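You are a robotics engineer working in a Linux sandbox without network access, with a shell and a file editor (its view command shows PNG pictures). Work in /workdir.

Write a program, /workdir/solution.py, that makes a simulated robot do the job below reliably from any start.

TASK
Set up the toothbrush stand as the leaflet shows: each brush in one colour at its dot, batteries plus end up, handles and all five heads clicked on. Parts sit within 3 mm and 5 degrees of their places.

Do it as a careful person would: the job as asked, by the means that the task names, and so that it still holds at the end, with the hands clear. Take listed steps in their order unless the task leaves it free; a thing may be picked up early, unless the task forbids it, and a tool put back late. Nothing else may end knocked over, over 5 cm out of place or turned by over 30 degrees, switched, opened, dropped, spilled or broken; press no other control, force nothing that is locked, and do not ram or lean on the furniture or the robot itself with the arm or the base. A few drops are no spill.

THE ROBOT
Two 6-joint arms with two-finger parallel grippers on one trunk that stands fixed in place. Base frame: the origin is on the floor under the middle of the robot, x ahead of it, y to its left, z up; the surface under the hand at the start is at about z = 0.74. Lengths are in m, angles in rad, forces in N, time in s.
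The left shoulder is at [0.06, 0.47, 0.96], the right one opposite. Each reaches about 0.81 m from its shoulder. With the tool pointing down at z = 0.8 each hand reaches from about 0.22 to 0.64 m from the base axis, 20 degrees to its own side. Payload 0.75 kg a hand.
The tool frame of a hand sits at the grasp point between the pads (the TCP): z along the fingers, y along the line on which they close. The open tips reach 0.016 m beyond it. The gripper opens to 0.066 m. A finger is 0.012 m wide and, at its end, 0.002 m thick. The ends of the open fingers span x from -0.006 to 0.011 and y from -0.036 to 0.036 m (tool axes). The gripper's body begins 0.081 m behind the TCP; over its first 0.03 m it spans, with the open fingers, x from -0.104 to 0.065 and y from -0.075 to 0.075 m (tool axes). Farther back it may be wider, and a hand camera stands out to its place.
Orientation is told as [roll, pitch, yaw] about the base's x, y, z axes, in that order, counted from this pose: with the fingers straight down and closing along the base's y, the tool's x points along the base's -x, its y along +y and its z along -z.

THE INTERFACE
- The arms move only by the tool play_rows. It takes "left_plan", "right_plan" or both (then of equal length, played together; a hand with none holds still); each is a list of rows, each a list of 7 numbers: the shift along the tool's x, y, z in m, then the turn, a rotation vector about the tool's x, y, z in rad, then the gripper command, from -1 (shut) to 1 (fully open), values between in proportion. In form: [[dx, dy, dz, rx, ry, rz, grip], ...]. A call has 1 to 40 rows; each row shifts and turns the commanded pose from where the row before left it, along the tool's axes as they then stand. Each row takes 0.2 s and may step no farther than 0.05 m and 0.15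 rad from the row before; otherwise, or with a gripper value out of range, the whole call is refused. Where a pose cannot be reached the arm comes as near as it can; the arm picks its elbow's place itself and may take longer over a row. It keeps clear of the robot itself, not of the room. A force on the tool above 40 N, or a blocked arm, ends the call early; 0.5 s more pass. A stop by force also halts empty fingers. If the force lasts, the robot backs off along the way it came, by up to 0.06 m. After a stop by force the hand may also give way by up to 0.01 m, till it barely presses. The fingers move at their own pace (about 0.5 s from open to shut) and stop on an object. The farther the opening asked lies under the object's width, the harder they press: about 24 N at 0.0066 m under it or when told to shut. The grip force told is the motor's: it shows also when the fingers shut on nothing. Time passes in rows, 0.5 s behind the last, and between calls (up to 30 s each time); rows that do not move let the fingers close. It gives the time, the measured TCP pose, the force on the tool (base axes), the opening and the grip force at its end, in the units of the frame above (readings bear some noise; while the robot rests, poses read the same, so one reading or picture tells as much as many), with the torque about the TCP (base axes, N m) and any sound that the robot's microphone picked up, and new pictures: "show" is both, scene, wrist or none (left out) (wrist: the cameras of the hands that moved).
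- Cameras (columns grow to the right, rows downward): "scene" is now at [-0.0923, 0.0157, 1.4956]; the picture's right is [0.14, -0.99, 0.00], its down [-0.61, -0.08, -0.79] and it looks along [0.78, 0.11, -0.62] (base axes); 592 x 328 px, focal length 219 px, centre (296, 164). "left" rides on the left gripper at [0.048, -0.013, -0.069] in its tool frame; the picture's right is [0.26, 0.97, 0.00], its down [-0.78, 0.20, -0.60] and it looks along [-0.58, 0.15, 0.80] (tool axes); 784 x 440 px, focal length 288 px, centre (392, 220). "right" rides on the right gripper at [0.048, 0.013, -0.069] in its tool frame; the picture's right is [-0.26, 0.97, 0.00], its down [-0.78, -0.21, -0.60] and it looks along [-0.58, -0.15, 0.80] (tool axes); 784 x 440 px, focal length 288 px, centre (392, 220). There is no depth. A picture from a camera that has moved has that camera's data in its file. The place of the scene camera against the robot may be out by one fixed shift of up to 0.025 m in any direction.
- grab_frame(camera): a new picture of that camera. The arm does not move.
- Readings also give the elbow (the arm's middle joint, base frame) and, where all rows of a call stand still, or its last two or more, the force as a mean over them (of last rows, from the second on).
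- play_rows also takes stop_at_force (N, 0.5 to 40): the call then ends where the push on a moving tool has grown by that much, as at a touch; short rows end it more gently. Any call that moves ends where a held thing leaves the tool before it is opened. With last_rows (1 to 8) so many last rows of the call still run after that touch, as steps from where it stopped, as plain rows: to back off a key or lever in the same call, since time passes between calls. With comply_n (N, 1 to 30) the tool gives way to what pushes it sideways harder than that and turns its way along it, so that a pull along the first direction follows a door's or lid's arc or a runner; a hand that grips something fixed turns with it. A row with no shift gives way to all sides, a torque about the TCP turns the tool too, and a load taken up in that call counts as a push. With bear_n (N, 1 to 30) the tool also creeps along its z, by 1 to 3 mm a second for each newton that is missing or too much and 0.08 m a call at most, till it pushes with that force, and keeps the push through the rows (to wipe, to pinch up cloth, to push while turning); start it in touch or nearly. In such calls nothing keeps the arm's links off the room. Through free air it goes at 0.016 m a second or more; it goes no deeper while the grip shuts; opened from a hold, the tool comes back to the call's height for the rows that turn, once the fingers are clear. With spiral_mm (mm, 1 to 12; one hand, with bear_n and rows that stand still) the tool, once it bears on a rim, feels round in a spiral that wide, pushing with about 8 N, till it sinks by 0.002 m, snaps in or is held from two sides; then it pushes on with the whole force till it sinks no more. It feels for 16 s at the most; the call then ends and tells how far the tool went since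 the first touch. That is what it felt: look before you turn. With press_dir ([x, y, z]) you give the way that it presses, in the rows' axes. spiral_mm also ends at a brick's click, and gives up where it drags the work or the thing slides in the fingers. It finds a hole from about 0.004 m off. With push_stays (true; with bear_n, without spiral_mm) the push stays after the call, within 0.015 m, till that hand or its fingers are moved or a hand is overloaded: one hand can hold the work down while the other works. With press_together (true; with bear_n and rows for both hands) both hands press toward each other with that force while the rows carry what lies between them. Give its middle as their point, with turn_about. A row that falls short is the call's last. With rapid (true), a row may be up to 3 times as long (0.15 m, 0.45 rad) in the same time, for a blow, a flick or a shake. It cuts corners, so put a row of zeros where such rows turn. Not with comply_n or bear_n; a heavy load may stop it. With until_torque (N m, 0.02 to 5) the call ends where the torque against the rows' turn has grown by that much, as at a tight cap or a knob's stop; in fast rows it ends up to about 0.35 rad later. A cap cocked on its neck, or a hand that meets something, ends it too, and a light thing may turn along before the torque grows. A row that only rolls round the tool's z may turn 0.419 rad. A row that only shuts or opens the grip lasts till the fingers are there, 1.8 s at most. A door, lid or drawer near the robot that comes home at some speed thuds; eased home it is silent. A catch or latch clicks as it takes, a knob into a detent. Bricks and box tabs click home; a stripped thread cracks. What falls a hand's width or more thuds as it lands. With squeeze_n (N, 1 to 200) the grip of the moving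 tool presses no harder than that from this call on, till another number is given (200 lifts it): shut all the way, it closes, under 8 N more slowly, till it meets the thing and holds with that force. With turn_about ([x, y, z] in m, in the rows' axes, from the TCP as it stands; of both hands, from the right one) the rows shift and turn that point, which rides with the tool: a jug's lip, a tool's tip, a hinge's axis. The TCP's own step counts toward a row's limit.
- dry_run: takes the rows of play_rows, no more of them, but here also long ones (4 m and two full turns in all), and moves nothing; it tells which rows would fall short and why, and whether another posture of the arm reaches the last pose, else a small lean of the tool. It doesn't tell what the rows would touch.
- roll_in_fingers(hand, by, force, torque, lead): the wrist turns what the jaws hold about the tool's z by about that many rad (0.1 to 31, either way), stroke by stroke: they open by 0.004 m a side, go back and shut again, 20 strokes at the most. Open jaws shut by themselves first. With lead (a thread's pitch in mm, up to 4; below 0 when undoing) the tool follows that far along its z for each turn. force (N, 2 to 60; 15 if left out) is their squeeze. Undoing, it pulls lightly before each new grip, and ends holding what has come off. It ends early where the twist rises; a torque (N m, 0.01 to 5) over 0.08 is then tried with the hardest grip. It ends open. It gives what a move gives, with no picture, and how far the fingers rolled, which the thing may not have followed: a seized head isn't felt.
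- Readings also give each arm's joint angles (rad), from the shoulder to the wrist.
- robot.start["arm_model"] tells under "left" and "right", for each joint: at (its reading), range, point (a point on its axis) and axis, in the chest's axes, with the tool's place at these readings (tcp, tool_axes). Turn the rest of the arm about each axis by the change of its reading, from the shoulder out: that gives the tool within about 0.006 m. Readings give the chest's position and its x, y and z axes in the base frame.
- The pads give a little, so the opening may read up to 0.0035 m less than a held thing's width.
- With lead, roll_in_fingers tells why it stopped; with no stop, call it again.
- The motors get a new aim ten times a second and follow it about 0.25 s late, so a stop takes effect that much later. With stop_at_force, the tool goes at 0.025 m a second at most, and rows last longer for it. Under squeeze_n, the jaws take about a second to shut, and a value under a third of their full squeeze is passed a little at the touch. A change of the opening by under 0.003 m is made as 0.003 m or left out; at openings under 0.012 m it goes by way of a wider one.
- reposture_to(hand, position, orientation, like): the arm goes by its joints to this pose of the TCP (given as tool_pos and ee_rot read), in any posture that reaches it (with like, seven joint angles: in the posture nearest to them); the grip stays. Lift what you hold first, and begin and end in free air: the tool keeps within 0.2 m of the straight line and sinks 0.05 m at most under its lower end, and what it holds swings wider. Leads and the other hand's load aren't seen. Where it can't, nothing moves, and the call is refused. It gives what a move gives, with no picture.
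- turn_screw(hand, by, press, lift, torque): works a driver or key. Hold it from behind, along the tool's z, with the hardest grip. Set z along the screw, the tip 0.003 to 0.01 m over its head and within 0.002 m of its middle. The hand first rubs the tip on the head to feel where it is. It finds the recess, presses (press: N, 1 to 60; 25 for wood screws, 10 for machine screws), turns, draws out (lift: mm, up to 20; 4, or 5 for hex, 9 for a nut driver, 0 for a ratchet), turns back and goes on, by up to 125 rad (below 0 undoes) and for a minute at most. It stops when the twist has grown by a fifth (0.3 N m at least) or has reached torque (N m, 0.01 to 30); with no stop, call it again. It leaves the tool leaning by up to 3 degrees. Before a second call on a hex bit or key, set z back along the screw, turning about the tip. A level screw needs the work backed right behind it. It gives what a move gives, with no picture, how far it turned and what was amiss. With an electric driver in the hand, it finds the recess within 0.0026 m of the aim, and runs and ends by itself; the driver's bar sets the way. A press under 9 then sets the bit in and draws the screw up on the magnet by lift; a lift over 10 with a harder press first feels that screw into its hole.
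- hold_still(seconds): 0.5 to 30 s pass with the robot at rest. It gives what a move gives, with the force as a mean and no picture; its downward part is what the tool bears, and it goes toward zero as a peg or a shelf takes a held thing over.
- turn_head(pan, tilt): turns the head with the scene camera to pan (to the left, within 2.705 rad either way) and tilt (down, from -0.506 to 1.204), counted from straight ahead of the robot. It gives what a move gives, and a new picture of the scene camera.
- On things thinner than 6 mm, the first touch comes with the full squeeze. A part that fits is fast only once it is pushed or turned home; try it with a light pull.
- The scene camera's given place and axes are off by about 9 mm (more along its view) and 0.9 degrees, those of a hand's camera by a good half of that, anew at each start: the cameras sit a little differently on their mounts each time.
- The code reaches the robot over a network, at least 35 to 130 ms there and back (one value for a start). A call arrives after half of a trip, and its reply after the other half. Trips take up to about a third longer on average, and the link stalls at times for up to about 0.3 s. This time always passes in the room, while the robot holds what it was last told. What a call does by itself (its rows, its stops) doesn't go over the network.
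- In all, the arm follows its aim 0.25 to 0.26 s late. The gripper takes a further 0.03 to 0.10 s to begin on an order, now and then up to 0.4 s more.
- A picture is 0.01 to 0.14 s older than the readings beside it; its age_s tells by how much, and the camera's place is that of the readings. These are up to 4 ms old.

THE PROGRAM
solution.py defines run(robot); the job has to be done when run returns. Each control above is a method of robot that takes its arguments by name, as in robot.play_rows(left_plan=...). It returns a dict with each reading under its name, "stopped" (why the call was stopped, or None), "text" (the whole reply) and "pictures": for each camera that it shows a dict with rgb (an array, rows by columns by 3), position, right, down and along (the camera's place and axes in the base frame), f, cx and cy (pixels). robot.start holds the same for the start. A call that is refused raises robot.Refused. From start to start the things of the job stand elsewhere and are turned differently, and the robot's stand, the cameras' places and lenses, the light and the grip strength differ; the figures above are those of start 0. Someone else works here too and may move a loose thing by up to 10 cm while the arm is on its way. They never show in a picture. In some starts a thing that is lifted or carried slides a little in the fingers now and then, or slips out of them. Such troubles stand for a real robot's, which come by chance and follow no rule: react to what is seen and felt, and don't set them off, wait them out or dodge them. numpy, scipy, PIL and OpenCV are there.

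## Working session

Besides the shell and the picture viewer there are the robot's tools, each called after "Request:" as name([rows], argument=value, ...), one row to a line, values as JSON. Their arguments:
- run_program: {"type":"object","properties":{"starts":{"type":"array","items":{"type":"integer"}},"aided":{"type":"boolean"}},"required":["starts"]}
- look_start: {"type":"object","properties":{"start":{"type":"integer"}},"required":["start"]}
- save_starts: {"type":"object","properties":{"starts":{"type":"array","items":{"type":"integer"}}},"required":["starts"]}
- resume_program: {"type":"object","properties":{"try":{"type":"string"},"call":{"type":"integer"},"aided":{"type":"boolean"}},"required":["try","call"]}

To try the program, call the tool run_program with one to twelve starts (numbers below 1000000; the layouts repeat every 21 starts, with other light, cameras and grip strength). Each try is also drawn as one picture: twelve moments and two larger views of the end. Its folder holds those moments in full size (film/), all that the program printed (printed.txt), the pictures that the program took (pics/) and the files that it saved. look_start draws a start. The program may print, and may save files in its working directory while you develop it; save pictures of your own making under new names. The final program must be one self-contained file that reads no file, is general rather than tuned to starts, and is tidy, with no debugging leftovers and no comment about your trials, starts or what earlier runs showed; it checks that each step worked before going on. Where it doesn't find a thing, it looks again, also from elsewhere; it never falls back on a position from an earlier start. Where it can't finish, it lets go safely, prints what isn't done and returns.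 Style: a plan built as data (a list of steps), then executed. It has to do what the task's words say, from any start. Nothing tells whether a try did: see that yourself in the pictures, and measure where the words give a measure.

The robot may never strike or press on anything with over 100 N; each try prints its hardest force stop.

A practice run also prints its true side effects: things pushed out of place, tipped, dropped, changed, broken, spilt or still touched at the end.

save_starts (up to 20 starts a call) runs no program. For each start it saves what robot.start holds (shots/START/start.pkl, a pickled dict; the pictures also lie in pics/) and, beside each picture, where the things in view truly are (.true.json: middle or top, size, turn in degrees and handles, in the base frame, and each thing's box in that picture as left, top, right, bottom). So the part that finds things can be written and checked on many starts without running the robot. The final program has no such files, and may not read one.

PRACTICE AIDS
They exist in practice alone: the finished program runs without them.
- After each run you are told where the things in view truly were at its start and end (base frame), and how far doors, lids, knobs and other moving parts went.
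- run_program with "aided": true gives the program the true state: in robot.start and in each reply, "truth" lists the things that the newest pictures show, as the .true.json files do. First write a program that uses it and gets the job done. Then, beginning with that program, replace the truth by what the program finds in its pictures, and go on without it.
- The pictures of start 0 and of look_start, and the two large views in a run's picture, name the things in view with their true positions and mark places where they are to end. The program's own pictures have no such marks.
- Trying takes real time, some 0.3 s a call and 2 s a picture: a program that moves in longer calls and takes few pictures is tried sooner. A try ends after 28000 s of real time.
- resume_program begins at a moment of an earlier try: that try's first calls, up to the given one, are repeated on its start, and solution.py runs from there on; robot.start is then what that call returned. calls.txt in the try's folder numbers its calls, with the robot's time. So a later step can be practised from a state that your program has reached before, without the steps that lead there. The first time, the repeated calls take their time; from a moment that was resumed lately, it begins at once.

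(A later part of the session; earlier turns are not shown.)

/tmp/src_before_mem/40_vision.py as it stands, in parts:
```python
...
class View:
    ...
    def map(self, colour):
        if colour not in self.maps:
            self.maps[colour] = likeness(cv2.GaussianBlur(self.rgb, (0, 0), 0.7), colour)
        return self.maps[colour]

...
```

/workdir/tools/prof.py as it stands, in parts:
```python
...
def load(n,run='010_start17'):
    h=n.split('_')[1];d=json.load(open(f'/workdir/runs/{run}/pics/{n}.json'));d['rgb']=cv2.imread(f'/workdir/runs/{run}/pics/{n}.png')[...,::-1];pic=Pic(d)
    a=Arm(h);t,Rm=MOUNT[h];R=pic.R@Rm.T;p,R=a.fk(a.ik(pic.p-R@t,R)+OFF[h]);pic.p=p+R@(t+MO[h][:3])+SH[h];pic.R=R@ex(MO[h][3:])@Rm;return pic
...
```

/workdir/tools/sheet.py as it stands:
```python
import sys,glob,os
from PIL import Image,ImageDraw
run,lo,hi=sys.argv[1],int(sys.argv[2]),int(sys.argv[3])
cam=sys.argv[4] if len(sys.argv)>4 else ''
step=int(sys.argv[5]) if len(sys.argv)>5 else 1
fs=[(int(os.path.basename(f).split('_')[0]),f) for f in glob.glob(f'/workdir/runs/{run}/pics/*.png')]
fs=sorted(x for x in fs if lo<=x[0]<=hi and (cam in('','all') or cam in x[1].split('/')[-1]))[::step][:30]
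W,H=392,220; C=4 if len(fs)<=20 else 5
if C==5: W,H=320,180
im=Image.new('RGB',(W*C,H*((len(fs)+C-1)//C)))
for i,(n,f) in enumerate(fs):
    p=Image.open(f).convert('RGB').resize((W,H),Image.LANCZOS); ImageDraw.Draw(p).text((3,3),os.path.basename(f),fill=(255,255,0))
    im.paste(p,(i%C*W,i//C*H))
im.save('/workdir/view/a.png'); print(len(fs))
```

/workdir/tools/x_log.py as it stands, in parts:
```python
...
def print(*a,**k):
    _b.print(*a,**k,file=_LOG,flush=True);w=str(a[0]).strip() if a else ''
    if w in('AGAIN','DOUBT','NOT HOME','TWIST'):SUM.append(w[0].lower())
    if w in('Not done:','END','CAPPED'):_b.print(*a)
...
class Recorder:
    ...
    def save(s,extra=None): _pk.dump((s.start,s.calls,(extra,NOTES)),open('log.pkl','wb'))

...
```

View /workdir/view/a.png

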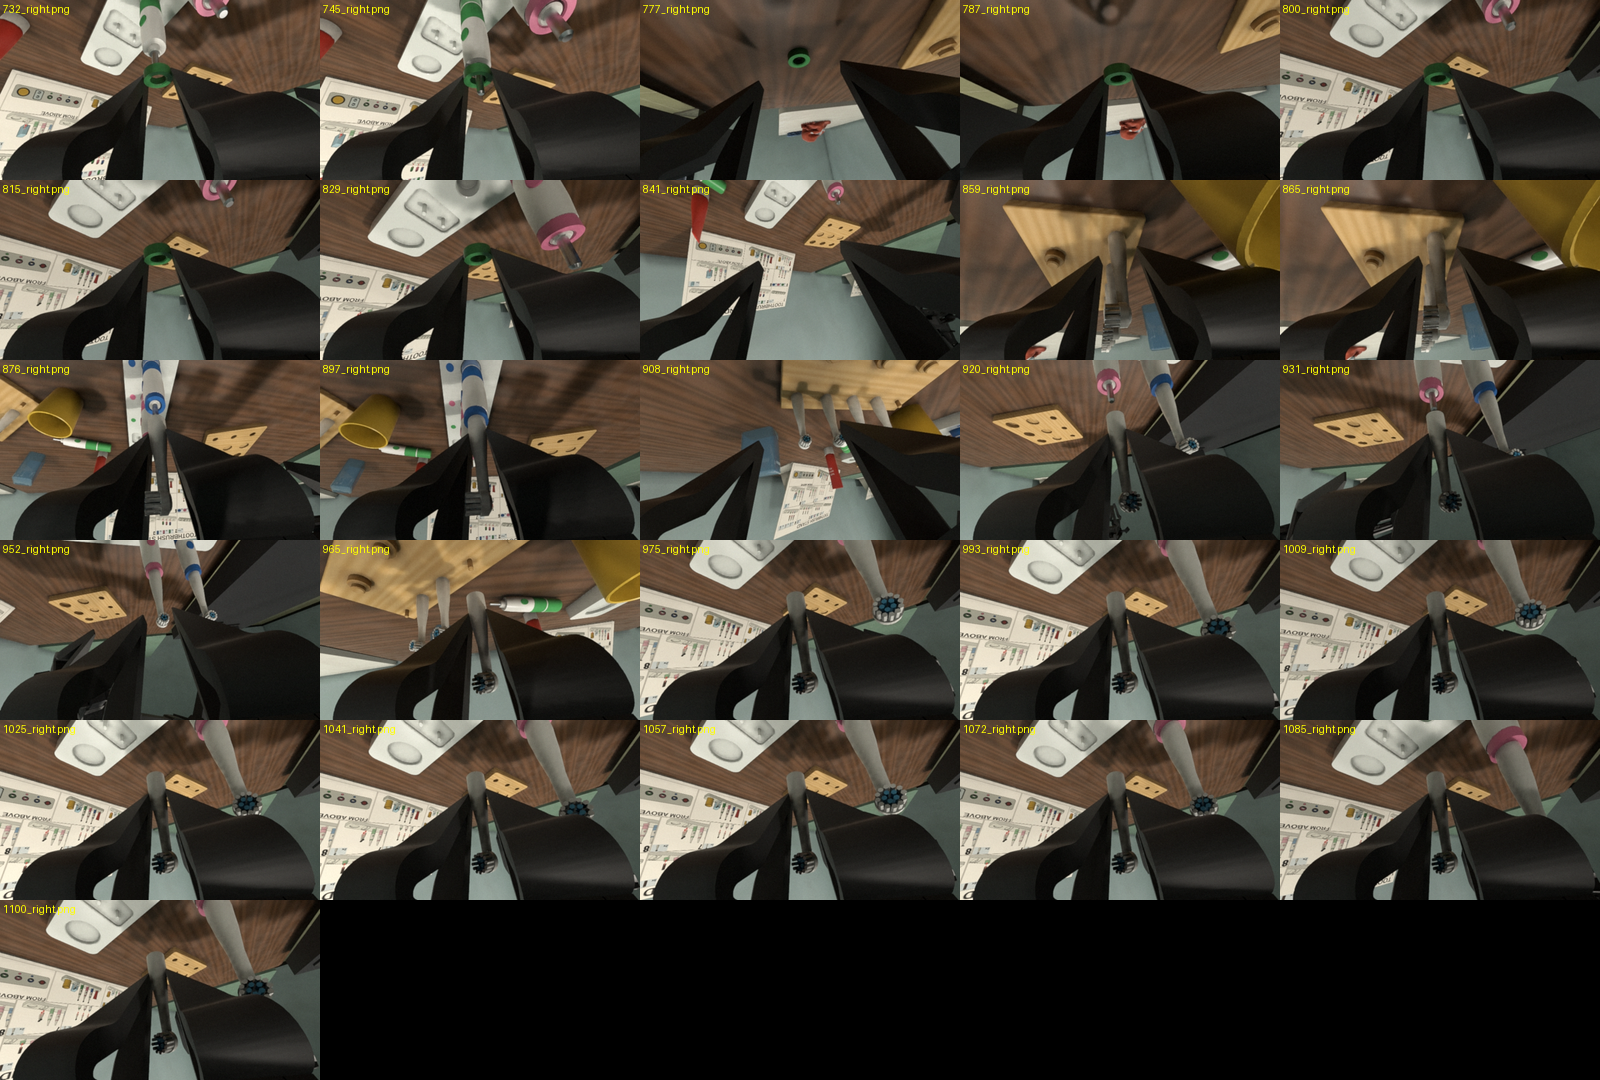

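```bash
cd /workdir && python tools/sheet.py 033_start134 728 790 all 1; awk '$1>=770 && $1<=860' runs/033_start134/calls.txt | awk '{printf "%s:%s:%s ", $1,$2,substr($4,1,4)}' | fold -w 200; for f in $(ls runs/033_start134/pics/*.json | awk -F/ '{split($NF,a,"_"); if (a[1]>=728 && a[1]<=790) print}'); do echo -n "$(basename $f) "; python -c "import json,sys; d=json.load(open('$f')); print(d['position'],d['along'])"; done
```

```text
17
770:1447.9:play 771:1449.1:play 772:1449.2:grab 773:1449.6:grab 774:1451.3:play 775:1452.9:play 776:1452.9:grab 777:1457.0:play 778:1457.8:repo 779:1461.9:play 780:1463.0:play 781:1463.1:grab 782:1466
.3:play 783:1467.3:play 784:1467.4:grab 785:1471.9:play 786:1472.7:repo 787:1478.3:play 788:1479.3:play 789:1479.4:grab 790:1485.3:play 791:1486.2:repo 792:1490.8:play 793:1491.8:play 794:1491.9:grab 
795:1498.2:play 796:1501.6:play 797:1501.7:grab 798:1504.1:play 799:1506.5:play 800:1507.9:play 801:1508.0:grab 802:1509.2:play 803:1509.3:grab 804:1510.5:play 805:1510.5:grab 806:1511.7:play 807:1512
.0:grab 808:1514.2:play 809:1516.4:play 810:1517.6:play 811:1517.7:grab 812:1522.1:play 813:1526.5:play 814:1531.1:play 815:1531.2:grab 816:1537.8:play 817:1538.8:play 818:1538.8:grab 819:1539.5:grab 
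820:1544.0:play 821:1544.1:grab 822:1544.7:grab 823:1546.8:play 824:1548.4:play 825:1549.8:play 826:1549.9:grab 827:1550.5:grab 828:1552.2:play 829:1553.6:play 830:1555.0:play 831:1556.4:play 832:1557
.8:play 833:1559.2:play 834:1560.6:play 835:1562.0:play 836:1563.3:play 837:1564.9:play 838:1565.0:grab 839:1565.6:grab 840:1567.3:play 841:1569.9:play 842:1570.0:grab 843:1575.9:play 844:1576.8:repo 
845:1582.2:play 846:1585.4:play 847:1585.5:grab 848:1589.3:play 849:1589.4:grab 850:1591.3:play 851:1593.8:play 852:1595.2:play 853:1595.2:grab 854:1597.4:play 855:1599.6:play 856:1600.8:play 857:1600
.9:grab 858:1605.8:play 859:1610.0:play 860:1614.2:play 728_right.json [0.3753, 0.0194, 0.958] [0.6066, 0.6029, -0.5181]
729_left.json [0.3288, 0.2363, 0.9266] [0.5202, -0.8496, 0.0869]
732_right.json [0.3752, 0.0217, 0.9618] [0.6073, 0.5907, -0.5311]
733_left.json [0.3288, 0.2363, 0.9266] [0.5201, -0.8497, 0.0866]
735_right.json [0.3758, 0.0212, 0.9608] [0.6078, 0.6007, -0.5193]
736_left.json [0.3287, 0.2362, 0.9265] [0.52, -0.8498, 0.0864]
741_right.json [0.3755, 0.0215, 0.9437] [0.6011, 0.6047, -0.5225]
742_left.json [0.3287, 0.2362, 0.9264] [0.5199, -0.8499, 0.0861]
745_right.json [0.3767, 0.0211, 0.9385] [0.6055, 0.5972, -0.5261]
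746_left.json [0.3287, 0.2362, 0.9263] [0.5199, -0.8499, 0.086]
752_right.json [0.3752, 0.0156, 0.9459] [0.5718, 0.5394, -0.6181]
753_left.json [0.3286, 0.2362, 0.9262] [0.5197, -0.85, 0.0857]
761_right.json [0.3425, -0.2838, 0.8415] [-0.2602, -0.7398, -0.6205]
777_right.json [0.2942, -0.2468, 0.8226] [0.2581, -0.9029, -0.3436]
779_right.json [0.2957, -0.2471, 0.8168] [0.259, -0.9046, -0.3386]
783_right.json [0.3011, -0.2608, 0.7943] [0.2631, -0.9029, -0.3399]
787_right.json [0.3027, -0.2623, 0.8378] [0.2602, -0.9018, -0.3448]
```

View /workdir/view/a.png

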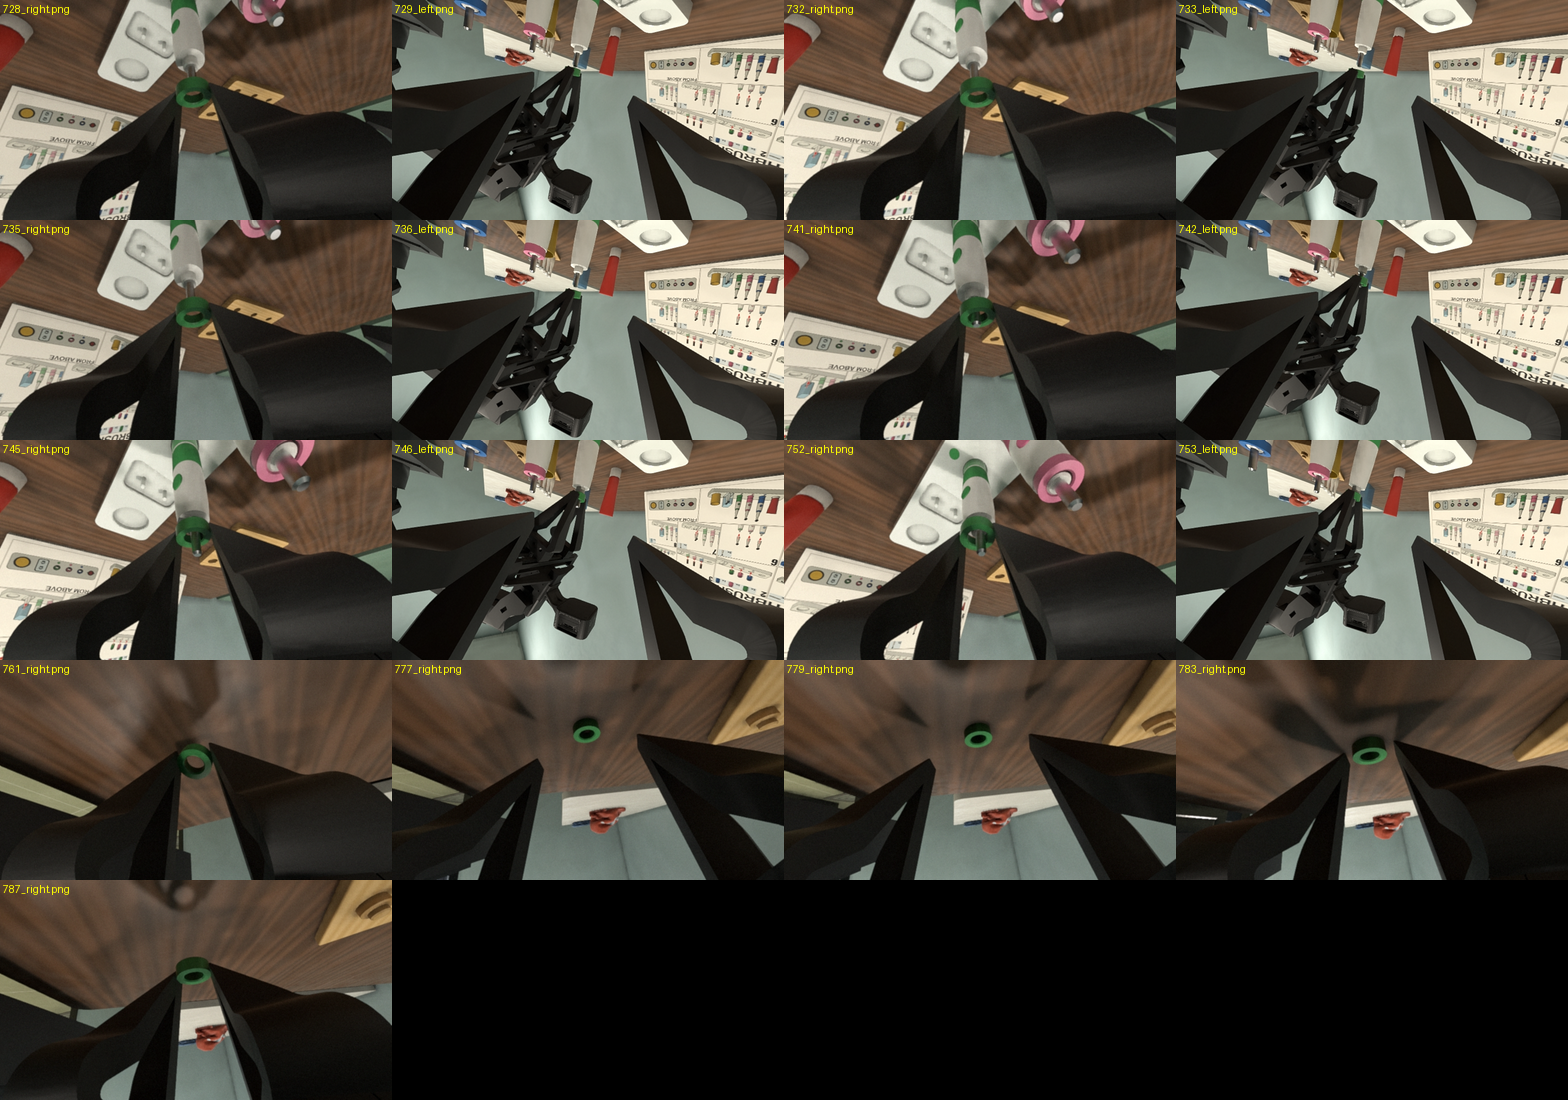

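```bash
cd /workdir && cat > tools/crop.py <<'EOF'
import sys,glob
from PIL import Image,ImageDraw
run=sys.argv[1]; box=tuple(map(int,sys.argv[2].split(','))); k=float(sys.argv[3]); ns=sys.argv[4:]
w,h=int((box[2]-box[0])*k),int((box[3]-box[1])*k); C=max(1,min(len(ns),1600//w))
im=Image.new('RGB',(w*C,h*((len(ns)+C-1)//C)))
for i,n in enumerate(ns):
    f=glob.glob(f'/workdir/runs/{run}/pics/{int(n):03d}_*.png')[0]
    p=Image.open(f).convert('RGB').point(lambda v:255*(v/255)**0.7).crop(box).resize((w,h),Image.BICUBIC); ImageDraw.Draw(p).text((3,3),f.split('/')[-1],fill=(255,255,0))
    im.paste(p,(i%C*w,i//C*h))
im.save('/workdir/view/a.png')
EOF
python tools/crop.py 033_start134 310,20,470,260 2.4 702 720 735 741 745 752 761 787; python - <<'EOF'
import json,glob,numpy as np
M=np.array([[-0.26,0.97,0],[-0.78,-0.21,-0.60],[-0.58,-0.15,0.80]]).T
u,_,v=np.linalg.svd(M);M=u@v
for n in (693,697,702,705,710,716,720,728,732,735,741,745,752,761):
    d=json.load(open(f'runs/033_start134/pics/{n}_right.json'))
    C=np.array([d['right'],d['down'],d['along']]).T
    R=C@M.T; p=np.array(d['position'])-R@[0.048,0.013,-0.069]
    print(n,(p*1e3).round(1),R[:,2].round(3),R[:,1].round(3))
EOF
awk '$1>=700 && $1<=775' runs/033_start134/calls.txt | awk '{printf "%s:%s:%s ", $1,$2,substr($4,1,4)}' | fold -w 200; ls runs/033_start134/pics | grep png | awk -F_ '$1>=680 && $1<=800' | tr '\n' ' '
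```

```text
693 [ 424.  -264.4  780.2] [ 0.403 -0.161 -0.901] [ 0.319  0.947 -0.026]
697 [ 424.  -266.3  820.7] [ 0.401 -0.164 -0.901] [ 0.322  0.946 -0.03 ]
702 [425.7  71.2 925. ] [ 0.266  0.299 -0.917] [-0.832  0.551 -0.062]
705 [425.4  71.1 926.4] [ 0.267  0.3   -0.916] [-0.833  0.55  -0.062]
710 [427.7  69.8 913.4] [ 0.237  0.286 -0.928] [-0.835  0.549 -0.044]
716 [426.7  70.6 913.7] [ 0.24   0.282 -0.929] [-0.833  0.551 -0.048]
720 [427.3  71.4 913.7] [ 0.238  0.285 -0.929] [-0.834  0.55  -0.045]
728 [426.6  70.  912.7] [ 0.244  0.289 -0.926] [-0.836  0.546 -0.05 ]
732 [426.5  71.2 915.4] [ 0.241  0.271 -0.932] [-0.834  0.549 -0.056]
735 [427.2  71.6 915.4] [ 0.245  0.286 -0.927] [-0.835  0.547 -0.052]
741 [426.3  72.2 898.1] [ 0.237  0.289 -0.928] [-0.839  0.543 -0.045]
745 [427.9  71.2 892.6] [ 0.242  0.278 -0.93 ] [-0.837  0.545 -0.054]
752 [423.4  60.7 892.2] [ 0.177  0.192 -0.965] [-0.833  0.552 -0.043]
761 [ 320.5 -345.8  787.6] [-0.02  -0.269 -0.963] [ 0.987 -0.162  0.025]
700:1297.3:play 701:1301.7:play 702:1302.6:repo 703:1304.2:play 704:1309.8:play 705:1316.9:play 706:1317.0:grab 707:1321.1:play 708:1324.7:play 709:1326.1:play 710:1327.5:play 711:1328.9:play 712:1330
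.3:play 713:1331.7:play 714:1333.3:play 715:1334.5:play 716:1336.1:play 717:1341.1:play 718:1342.0:repo 719:1346.2:play 720:1349.6:play 721:1349.7:grab 722:1353.2:play 723:1353.3:grab 724:1354.8:play 
725:1356.2:play 726:1357.6:play 727:1357.7:grab 728:1359.7:play 729:1361.9:play 730:1363.1:play 731:1363.2:grab 732:1370.7:play 733:1374.5:play 734:1378.3:play 735:1378.4:grab 736:1383.3:play 737:1384
.3:play 738:1384.4:grab 739:1384.8:grab 740:1389.0:play 741:1392.8:play 742:1396.6:play 743:1400.4:play 744:1400.5:grab 745:1400.9:grab 746:1404.9:play 747:1408.8:play 748:1412.6:play 749:1416.3:play 
750:1416.4:grab 751:1416.8:grab 752:1420.9:play 753:1421.0:grab 754:1421.4:grab 755:1425.5:play 756:1429.3:play 757:1433.1:play 758:1433.2:grab 759:1433.6:grab 760:1435.9:play 761:1437.9:play 762:1439
.7:play 763:1441.5:play 764:1441.5:grab 765:1442.0:grab 766:1444.1:play 767:1445.7:play 768:1445.8:grab 769:1446.2:grab 770:1447.9:play 771:1449.1:play 772:1449.2:grab 773:1449.6:grab 774:1451.3:play 
775:1452.9:play 681_right.png 686_right.png 689_right.png 693_right.png 697_right.png 702_right.png 705_right.png 706_left.png 710_right.png 711_left.png 716_right.png 717_left.png 720_right.png 721_left.png 728_right.png 729_left.png 732_right.png 733_left.png 735_right.png 736_left.png 741_right.png 742_left.png 745_right.png 746_left.png 752_right.png 753_left.png 761_right.png 777_right.png 779_right.png 783_right.png 787_right.png 791_right.png 794_right.png 795_left.png 800_right.png 
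```

View /workdir/view/a.png

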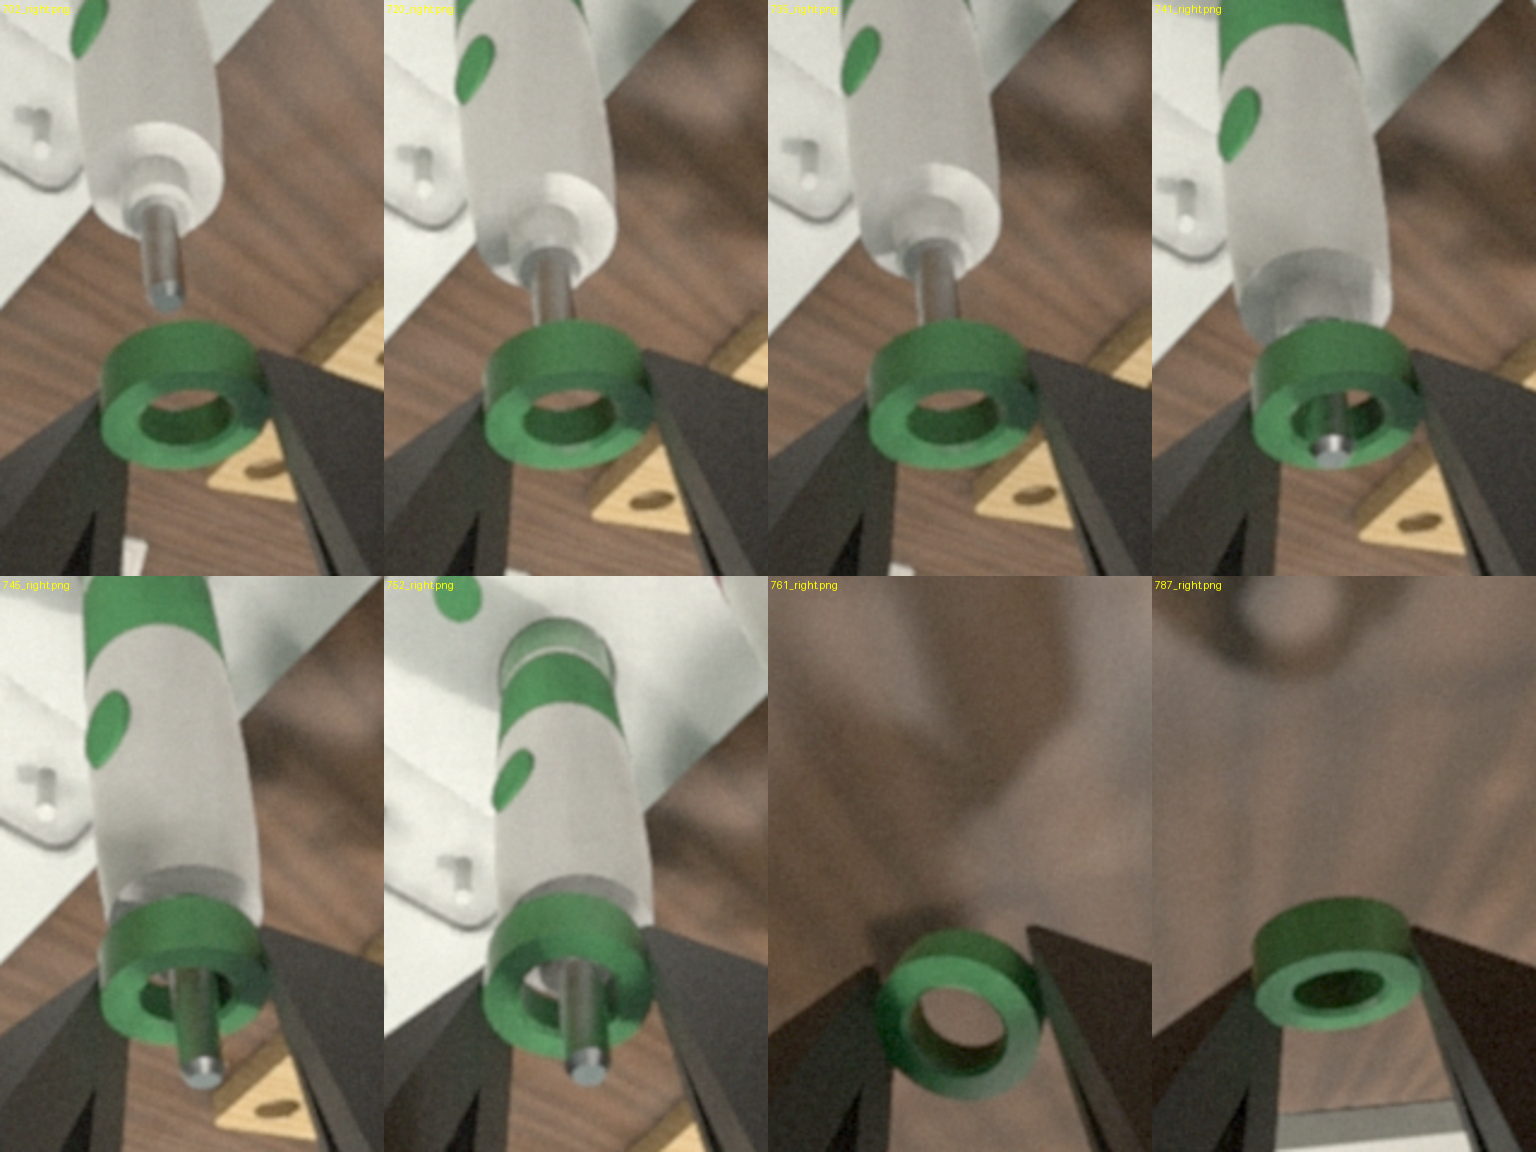

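```bash
cd /workdir && cat src/50_hand.py
```

```text
# ------------------------------------------------------------------- hands

CAMERA_MOUNT = {
    "left": frame((0.0478, -0.0128, -0.0697), turn((-0.5436, -0.4187, 1.2645))),
    "right": frame((0.0478, 0.0128, -0.0697), turn((-0.4485, -0.5825, 1.7595)))}
STIFFNESS = np.array([130.0, 210.0, 210.0, 100.0, 150.0, 50.0])
# How far a command lies from its joint when that moves down or up, in rad.
SLACK = np.array([[-3, -31, -17, -3, -8, -3], [3, -5, 1, 3, 4, 3]]) * 1e-3
FAST, GENTLE, SLOW, CREEP = 0.04, 0.015, 0.003, 0.001
READ_JOINTS = [0, 1, 3, 4, 5, 6]
WHITE = 195.0


class Stopped(Trouble):
    """The robot ended a move early."""


class OutOfReach(Stopped):
    """The robot fell short of a row."""


class Hand:
    """One arm, steered joint by joint so that friction and sag are made up for."""

    def __init__(self, robot, side):
        self.robot, self.side, self.arm = robot, side, Arm(side)
        self.reply = robot.start
        self.mount = CAMERA_MOUNT[side]
        self.white = np.ones(3) * WHITE
        self.slack = SLACK.copy()
        self.way = np.zeros(6)
        self.command = self.aim = self.reading
        self.sent, self.jaw = self.arm.tool(self.command), FULL_OPEN
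        self.parked, self.astray, self.sounds = False, True, ""
        self.drift = np.eye(4)
        self.load = self.grip = self.hold = self.width = self.open_view = None

    @property
    def reading(self):
        """The motors' angles, refined by the more finely told position of the tool."""
        angles = np.array(self.reply[self.side + "_joint angles"])[READ_JOINTS] * self.arm.sense
        rest = self.reply[self.side + "_tool_pos"] - self.arm.tool(angles)[:3, 3]
        return angles + np.linalg.lstsq(self.arm.jacobian(angles)[:3], rest, rcond=0.05)[0]

    @property
    def joints(self):
        return self.reading + self.arm.offsets

    @property
    def tool(self):
        """Where the tool is."""
        return self.arm.tool(self.joints)

    @property
    def goal(self):
        """Where the tool was last sent."""
        return self.arm.tool(self.aim + self.arm.offsets)

    @property
    def opening(self):
        return self.reply[self.side + "_opening"]

    def lag(self):
        """What a command needs beyond its aim, given the way each joint last went."""
        return self.slack.mean(0) + self.way * (self.slack[1] - self.slack[0]) / 2

    def row(self, tool):
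        """The row that takes the commanded pose to another, as finely as the robot reads it."""
        step = invert(self.sent) @ tool
        shift = np.round(step[:3, 3], 4)
        rotation = np.round(turn_vector(step[:3, :3]) / DEG, 2) * DEG
        self.sent = self.sent @ frame(shift, turn(rotation))
        return [*shift.tolist(), *rotation.tolist(), float(2 * self.jaw / FULL_OPEN - 1)]

    def play(self, commands, **options):
        """Sends joint commands as rows."""
        rows = []
        for command in commands:
            pieces = int(np.abs(command - self.command).sum() / 0.05) + 1
            tools = [self.arm.tool(end) for end in np.linspace(self.command, command, pieces + 1)]
            for tool, following in zip(tools[1:-1], tools[2:]):
                ahead = step_between(self.sent, following)
                if length(ahead[:3]) > 0.048 or length(ahead[3:]) > 0.145:
                    rows.append(self.row(tool))
            rows.append(self.row(tools[-1]))
            self.command = command
        for first in range(0, len(rows), 40):
            self.reply = self.robot.play_rows(**{self.side + "_plan": rows[first:first + 40]},
                                              **options)
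            self.sounds += str(self.reply.get("heard", ""))
            if self.reply["stopped"] or "out of reach" in self.reply["text"]:
                self.command = self.aim = self.reading
                self.sent, self.way = self.arm.tool(self.command), np.zeros(6)
                self.astray, self.parked = True, False
                if self.reply["stopped"]:
                    raise Stopped(f"the {self.side} hand was stopped: {self.reply['stopped']}")
                raise OutOfReach(f"the {self.side} hand was sent out of its reach")

    def commands(self, path, pace):
        """Joint commands that take the arm through true joint angles at a pace a row."""
        path = np.vstack([self.aim, np.array(path) - self.arm.offsets])
        tools = [self.arm.tool(joints) for joints in path]
        steps = np.array([step_between(a, b) for a, b in zip(tools, tools[1:])])
        run = np.cumsum(np.r_[0, np.maximum(length(steps[:, :3]), 0.33 * length(steps[:, 3:]))
                              + 1e-9])
        marks = np.linspace(0, run[-1], int(run[-1] / pace) + 2)[1:]
        commands, anchor = [], self.aim
        for self.aim in np.array([np.interp(marks, run, column) for column in path.T]).T:
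            moved = self.aim - anchor
            turned = (np.abs(moved) > 0.0015) | (moved * self.way > 0)
            self.way = np.where(turned, np.sign(moved), self.way)
            anchor = np.where(turned, self.aim, anchor)
            commands.append(self.aim + self.lag())
        self.parked = False
        return commands

    def line(self, start, end, stride=0.01):
        """Joint angles along a straight move of the tool."""
        step = step_between(start, end)
        shares = np.linspace(0, 1, int(length(step * [1, 1, 1, 0.2, 0.2, 0.2]) / stride) + 2)
        tools = np.array([nudged(start, share * step) for share in shares[1:]])
        return self.arm.within(self.arm.joints(tools))

    def slide(self, tool, pace=GENTLE):
        commands = self.commands(self.line(self.goal, tool), pace)
        self.play(commands + commands[-1:])

    def learn(self, gain):
        """Mends the slack of each joint's present way by how far it missed its aim."""
        change = gain * np.clip(self.aim - self.reading, -0.012, 0.012)
        slack = self.slack + change * (0.75 + 0.25 * np.outer((-1, 1), self.way))
        self.slack = np.clip(slack, SLACK - 0.03, SLACK + 0.03)

    def settle(self, tool, way=-Z, tolerance=0.8 * MM, tries=3):
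        """Comes to a pose along a way, every joint ending on a known side of its slack."""
        goal = self.arm.joints(tool)
        if self.arm.leeway(tool) < -0.15:
            raise Trouble(f"the {self.side} hand cannot get to where it is needed")
        rate = np.linalg.lstsq(self.arm.jacobian(goal), np.r_[way, 0, 0, 0], rcond=0.003)[0]
        sign = np.where(np.abs(rate) < 0.15, 1, np.sign(rate))
        back = goal - sign * np.clip(np.abs(rate) * 0.01, 0.008, 0.12)
        for number in range(tries):
            commands = self.commands([back], GENTLE)
            commands += commands[-1:] + self.commands([goal], CREEP)
            self.play(commands + commands[-1:])
            miss = self.tool[:3, 3] - tool[:3, 3]
            if length(miss) > 0.025:
                raise Trouble(f"the {self.side} hand did not get to where it was sent")
            self.learn(0.8 / (1 + 0.7 * number))
            if length(np.cross(miss, way)) < tolerance and abs(miss @ way) < 2.5 * MM:
                break

    def ease(self, command, rows):
        """Changes the command evenly over some rows, and waits for the arm."""
        self.play([*np.linspace(self.command, command, rows + 1)[1:], command])

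    def surplus(self, force):
        """What a command needs beyond its aim for the tool to push with a force."""
        return self.arm.jacobian(self.aim + self.arm.offsets)[:3].T @ force / STIFFNESS

    def push(self, tool, force):
        """Heads for a pose near by, with a force on top of the arm's own pull."""
        self.commands(self.line(self.goal, tool), SLOW)
        extra = self.surplus(force)
        self.way = np.where(np.abs(extra) > 0.015, np.sign(extra), self.way)
        self.ease(self.aim + self.lag() + extra, 3)

    def haul(self, path):
        """Drags something heavy through joint angles, bearing a little of its weight."""
        commands = []
        for joints in path:
            way = unit((self.arm.tool(joints) - self.goal)[:3, 3])
            commands += [command + self.surplus(6 * way + 4 * Z)
                         for command in self.commands([joints], 0.005)]
        self.play(commands + commands[-1:] * 2)
        for force in (10, 14):
            rest = (self.goal - self.tool)[:3, 3] * [1, 1, 0]
            if rest @ way > 0.005:
                self.ease(self.aim + self.lag() + self.surplus(force * unit(rest) + 4 * Z), 6)

    def relax(self):
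        """Stops pushing, without moving."""
        self.aim, self.way = self.reading, np.zeros(6)
        end = self.aim + self.lag()
        self.ease(end, 2 + int(length(end - self.command) / 0.02))

    def set_jaw(self, opening, squeeze=200):
        self.jaw = min(opening, FULL_OPEN)
        self.play([self.command] * (3 if opening else 6), squeeze_n=squeeze)

    def reposture(self, joints):
        """Goes to true joint angles in free air, and makes the command known again."""
        aim = joints - self.arm.offsets
        tool, like = self.arm.tool(aim), np.insert(aim * self.arm.sense, 2, 0)
        angles = Rotation.from_matrix(tool[:3, :3] @ POINTING_DOWN).as_euler("xyz")
        self.reply = self.robot.reposture_to(hand=self.side, position=tool[:3, 3].tolist(),
                                             orientation=angles.tolist(), like=like.tolist())
        self.command, self.aim, self.sent, self.way = aim, aim, tool, np.zeros(6)
        if self.astray:
            self.slack, self.astray = SLACK.copy(), False

    def limbs(self, joints):
        """Balls in the base frame for the gripper and the forearm."""
        tool, pivots, _ = self.arm.chain(joints)
        balls = gripper_balls(self.opening)
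        return np.vstack([np.c_[carry(tool, balls[:, :3]), balls[:, 3]],
                          np.c_[np.linspace(pivots[2], pivots[3], 8), np.full(8, 0.04)]])

    def look(self):
        picture = self.robot.grab_frame(camera=self.side)["pictures"][self.side]
        return self.view(picture, self.reading, self.opening)

    def view(self, picture, reading, opening):
        view = View(picture, self.camera(reading), self.white)
        view.hand, view.reading, view.opening = self, reading, opening
        view.tool = self.arm.tool(reading + self.arm.offsets)
        view.hide_fingers(view.tool, opening)
        if opening > 0.9 * FULL_OPEN:
            self.open_view = view
        return view

    def camera(self, reading):
        return self.arm.tool(reading + self.arm.offsets) @ self.mount


# ------------------------------------------------------------- calibration

def loosened(information, noise):
    """An information matrix with a further covariance of noise on top."""
    return np.linalg.solve(np.eye(len(noise)) + information @ noise, information)


class Calibration:
    """Finds joint offsets and camera mounts from sightings of the resting stand."""

    SPREAD = np.r_[[0.04] * 6, [4 * MM] * 3, [0.5 * DEG] * 3]
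    READING_NOISE = 0.001

    def __init__(self, hands):
        self.hands = hands
        self.errors = np.zeros((len(hands), 12))
        self.places, self.sightings, self.mounts = [], [], []

    def new_place(self, pose):
        self.places.append(np.r_[pose[:2, 3], yaw_of(pose)])

    @property
    def place(self):
        x, y, yaw = self.places[-1]
        return level(x, y, TABLE, yaw)

    @staticmethod
    def slopes(hand, joints, point):
        """How a pose seen at a point is nudged by each of a hand's twelve errors."""
        tool, pivots, axes = hand.arm.chain(joints)
        pivots = np.vstack([pivots, [(tool @ hand.mount)[:3, 3]] * 3])
        axes = np.vstack([axes, tool[:3, :3].T])
        turns = np.vstack([np.cross(axes, point - pivots).T, axes.T])
        return np.c_[turns[:, :6], np.vstack([tool[:3, :3], np.zeros((3, 3))]), turns[:, 6:]]

    def note(self, view, found):
        slopes = self.slopes(view.hand, view.reading + view.hand.arm.offsets, found.pose[:3, 3])
        noise = (slopes[:, :6] @ slopes[:, :6].T * self.READING_NOISE ** 2
                 + np.linalg.inv(doubt(0.2, 0.04)))
        self.sightings.append((view.hand, view.reading, len(self.places) - 1,
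                               invert(view.pose) @ found.pose, loosened(found.information, noise)))

    def note_fingers(self, hand, views):
        """Takes in where a camera sits, from the fingers in the mean of its pictures."""
        mean = dict(views[0].picture, rgb=sum(view.raw / len(views) for view in views))
        fingers = Thing("fingers", "fingers", fingertips(views[0].opening), "finger", np.eye(4))
        found = fit(fingers, [View(mean, hand.mount, hand.white)], doubt(5, 0.7), 30)
        if found.match > 0.55:
            lever = np.eye(6)
            lever[:3, 3:] = np.cross(np.eye(3), hand.mount[:3, 3])
            weight = loosened(found.information, np.linalg.inv(doubt(0.2, 0.3)))
            errors = step_between(CAMERA_MOUNT[hand.side], invert(found.pose) @ hand.mount)
            self.mounts.append((self.hands.index(hand), errors, lever.T @ weight @ lever))

    def add(self, view, found):
        self.note(view, found)
        self.solve()

    def solve(self):
        for _ in range(4):
            self.improve()

    def improve(self):
        size = self.errors.size
        normal = np.diag(np.r_[np.tile(self.SPREAD ** -2.0, len(self.hands)),
                               np.ones(3 * len(self.places))])
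        pull = -normal @ np.r_[self.errors.ravel(), np.zeros(3 * len(self.places))]
        for number, errors, weight in self.mounts:
            span = slice(12 * number + 6, 12 * number + 12)
            normal[span, span] += weight
            pull[span] += weight @ (errors - self.errors[number, 6:])
        for hand, reading, place, seen, weight in self.sightings:
            x, y, yaw = self.places[place]
            pose = hand.camera(reading) @ seen
            miss = step_between(pose, level(x, y, TABLE, yaw))
            slopes = np.zeros((6, len(pull)))
            first = 12 * self.hands.index(hand)
            slopes[:, first:first + 12] = self.slopes(hand, reading + hand.arm.offsets, pose[:3, 3])
            slopes[[0, 1, 5], size + 3 * place + np.arange(3)] = -1
            weight = weight / (1 + miss @ weight @ miss / 20)
            normal += slopes.T @ weight @ slopes
            pull += slopes.T @ weight @ miss
        change = np.linalg.solve(normal, pull)
        self.errors += change[:size].reshape(self.errors.shape)
        self.places = list(self.places + change[size:].reshape(-1, 3))
        for hand, errors in zip(self.hands, self.errors):
            hand.arm.offsets = errors[:6].copy()
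            hand.mount = nudged(CAMERA_MOUNT[hand.side], errors[6:])

    def telling(self, hand, tools, point, count):
        """Those of the tool poses whose views together tell most about the errors."""
        slopes = [np.c_[self.slopes(hand, hand.arm.joints(tool), point), np.eye(6)[:, [0, 1, 5]]]
                  for tool in tools]
        gains = np.array([slope.T @ doubt(1.5, 0.3) @ slope for slope in slopes])
        known, chosen = np.diag(np.r_[self.SPREAD ** -2.0, 1, 1, 1]), []
        for _ in range(min(count, len(tools))):
            worth = np.linalg.slogdet(known + gains)[1]
            worth[chosen] = -np.inf
            chosen.append(int(worth.argmax()))
            known = known + gains[chosen[-1]]
        return tools[chosen]
```

```bash
cd /workdir && cat src/30_arm.py; sed -n 1,200p src/75_plan.py
```

```text
# -------------------------------------------------------------- kinematics

UPPER_ARM = np.array([0.05955, 0, 0.3])
FOREARM = 0.3
HAND_LENGTH = 0.1998
POINTING_DOWN = np.diag([-1.0, 1.0, -1.0])
JOINT_RANGE = np.array([[-2.1, -1.78, 0.37, -2.3, 0.12, -3.03],
                        [2.1, 1.215, 2.98, 2.3, 2.18, 3.03]])
TRUNK_FRONT, TRUNK_TOP, SHOULDER_ROOM = 0.24, 0.95, 0.17
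JOINT_RESERVE = np.array([0.08, -0.02, 0.08, 0.08, 0.08, 0.08])


def tool_pose(position, azimuth, tilt):
    """The tool with level jaws, leaning by tilt so that it points out along azimuth."""
    return frame(position, turn(Z * azimuth) @ turn(Y * -tilt) @ POINTING_DOWN)


class Arm:
    """Joints: waist, shoulder, elbow, forearm roll, wrist pitch, wrist roll."""

    def __init__(self, side):
        self.sign = 1 if side == "left" else -1
        self.shoulder = np.array([0.06, 0.47 * self.sign, 0.96])
        self.sense = np.array([-1, 1, 1, -1, 1, -1]) if side == "left" else np.ones(6)
        self.offsets = np.zeros(6)

    def chain(self, joints):
        """The tool's pose, and a point and the axis of each joint."""
        rotation, point, points, axes = np.eye(3), self.shoulder, [], []
        links = (0 * Z, UPPER_ARM, FOREARM * Z, 0 * Z, 0 * Z, HAND_LENGTH * Z)
        for angle, axis, link in zip(joints, (Z, Y, Y, Z, Y, Z), links):
            points.append(point)
            axes.append(rotation @ axis)
            rotation = rotation @ turn(axis * angle)
            point = point + rotation @ link
        return frame(point, rotation), np.array(points), np.array(axes)

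    def tool(self, joints):
        return self.chain(joints)[0]

    def jacobian(self, joints):
        tool, points, axes = self.chain(joints)
        return np.vstack([np.cross(axes, tool[:3, 3] - points).T, axes.T])

    def joints(self, tools):
        """Elbow-up joint angles for one tool pose or many."""
        wrist = tools[..., :3, 3] - HAND_LENGTH * tools[..., :3, 2] - self.shoulder
        upper, lean = length(UPPER_ARM), np.arctan2(UPPER_ARM[0], UPPER_ARM[2])
        bend = np.arccos(np.clip((length(wrist) ** 2 - upper ** 2 - FOREARM ** 2)
                                 / (2 * upper * FOREARM), -1, 1))
        waist = np.arctan2(wrist[..., 1], wrist[..., 0])
        shoulder = (np.arctan2(length(wrist[..., :2]), wrist[..., 2]) - lean
                    - np.arctan2(FOREARM * np.sin(bend), upper + FOREARM * np.cos(bend)))
        elbow = bend + lean
        forearm = Rotation.from_euler("ZY", np.stack([waist, shoulder + elbow], -1))
        rest = np.swapaxes(forearm.as_matrix(), -1, -2) @ tools[..., :3, :3]
        return np.stack([waist, shoulder, elbow,
                         np.arctan2(rest[..., 1, 2], rest[..., 0, 2]),
                         np.arccos(np.clip(rest[..., 2, 2], -1, 1)),
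                         np.arctan2(rest[..., 2, 1], -rest[..., 2, 0])], -1)

    def within(self, joints, reserve=0):
        """The nearest joint angles that the arm can take."""
        low, high = JOINT_RANGE + self.offsets
        return np.clip(joints, low + reserve, high - reserve)

    def leeway(self, tools):
        """How far these poses are from the joints' limits (rad) and from the trunk (dm)."""
        joints, (low, high) = self.joints(tools) - self.offsets, JOINT_RANGE
        palm = tools[..., :3, 3] - 0.08 * tools[..., :3, 2]
        trunk = 10 * np.minimum(np.maximum(palm[..., 0] - TRUNK_FRONT, palm[..., 2] - TRUNK_TOP),
                                length(palm[..., :2] - self.shoulder[:2]) - SHOULDER_ROOM)
        return np.minimum((np.minimum(joints - low, high - joints) - JOINT_RESERVE).min(-1), trunk)


# Finger sections in the tool frame, mm: z, lowest and highest x, and how far
# its inner and outer face lie beyond half the opening.
FINGER = np.array([(15.7, -1.3, 8.8, 0, 1.8), (8, -4, 10.3, 0.7, 5.2), (0, -6.8, 11.9, 1.5, 8.7),
                   (-9, -10, 13.7, 2.3, 12.6), (-18, -13.1, 15.5, 3.2, 16.5),
                   (-32, -20, 19, 4.5, 22), (-44, -25, 26, 6, 25), (-56, -30, 32, 8, 27),
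                   (-72, -22, 22, 9, 27)]) * MM
# Balls that fill the gripper's body, mm: xs, ys, zs, radius.
BODY = [((-16, 0, 16), np.linspace(-64, 64, 11), (-91,), 13),
        ((36, 52), (-16, 0, 16), (-84,), 14),
        ((-24, 0), (-16, 16), (-120,), 20),
        ((-50, -75), (-12, 12), (-128,), 16),
        ((-100,), (-12, 12), (-118,), 18),
        ((0,), (0,), (-155, -185, -210), 32)]
FULL_OPEN = 0.066


def finger_points(opening, side):
    """Corners of one finger's sections in the tool frame."""
    return np.array([(x, side * (opening / 2 + y), z) for z, *spans in FINGER
                     for x in spans[:2] for y in spans[2:]])


def fingertips(opening):
    """The straight-edged ends of both fingers as a shape in the tool frame."""
    ends, lofts = FINGER[[4, 0]] / MM, []
    for side in (-1, 1):
        lofts.append(Loft(
            [(z, ((high - low) / 2, (outer - inner) / 2, 0.1), "finger")
             for z, low, high, inner, outer in ends],
            centres=[((low + high) / 2, side * (opening / MM + inner + outer) / 2)
                     for z, low, high, inner, outer in ends]))
        lofts[-1].colours[0] = None
    return Shape(*lofts)


def gripper_balls(opening, spacing=0.015):
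    """Rows of (x, y, z, radius) that stand for the gripper."""
    sections = [section for upper, lower in zip(FINGER, FINGER[1:]) for section in
                np.linspace(upper, lower, 1 + int((upper[0] - lower[0]) / spacing), endpoint=False)]
    balls = [(x, side * (opening / 2 + y), z, 0)
             for z, low, high, inner, outer in [*sections, FINGER[-1]]
             for x in np.linspace(low, high, 2 + int((high - low) / spacing))
             for y in np.linspace(inner, outer, 2 + int((outer - inner) / 0.014))
             for side in (-1, 1)]
    balls += [np.array([*centre, radius]) * MM for *spans, radius in BODY
              for centre in itertools.product(*spans)]
    return np.array(balls)



# ----------------------------------------------------------------- the plan

@dataclass
class Step:
    """One part onto its base (the stand, or the last part of a kind in that socket).

    Heights are in mm: z is that of the part's foot on the base; it has to come
    from higher by depth, and its fit is close over the last entry of that.
    Facing is the kind of part in that socket whose turn is checked afterwards.
    """
    kind: str
    socket: str
    base: str
    z: float
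    depth: float
    entry: float
    clicks: bool = False
    y: float = 0
    facing: str = None

    @property
    def seat(self):
        x = SOCKET_X[self.socket] if self.base == "stand" else 0
        return level(x * MM, self.y * MM, self.z * MM)


PLAN = [*(Step("case", colour, "stand", 10, 17, 17) for colour in COLOURS),
        *(Step("battery", colour, "case", 8, 36, 36) for colour in COLOURS),
        *(Step("handle", colour, "case", 36, 22, 8, True, facing="handle") for colour in COLOURS),
        *(Step("ring", colour, "handle", 82, 26, 7, facing="handle") for colour in COLOURS),
        *(Step("head", colour, "handle", 90, 18, 18, clicks=True) for colour in COLOURS),
        *(Step("head", "hood", "stand", 22, 16.5, 16.5, clicks=True, y=y) for y in (PEG_Y, -PEG_Y)),
        Step("hood", "hood", "stand", 22, 75, 5),
        Step("tube", "tube", "stand", 16, 11, 11, facing="tube"),
        Step("cup", "cup", "stand", 20, 7, 7)]


def finished(stand):
    """Each step's part as it will stand in the end."""
    parts, tops, result = kit(), {}, []
    for step in PLAN:
        part = next(part for part in parts if part.kind == step.kind and part.pose is None)
        part.pose = tops.get((step.base, step.socket), stand.pose) @ step.seat
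        tops[step.kind, step.socket] = part.pose
        result.append(part)
    return result
```

```bash
cd /workdir && ls runs/033_start135/pics | grep png | awk -F_ '{print $1}' | sort -n | tail -1; python tools/sheet.py 033_start135 950 1480 all 6
```

```text
1623
27
```

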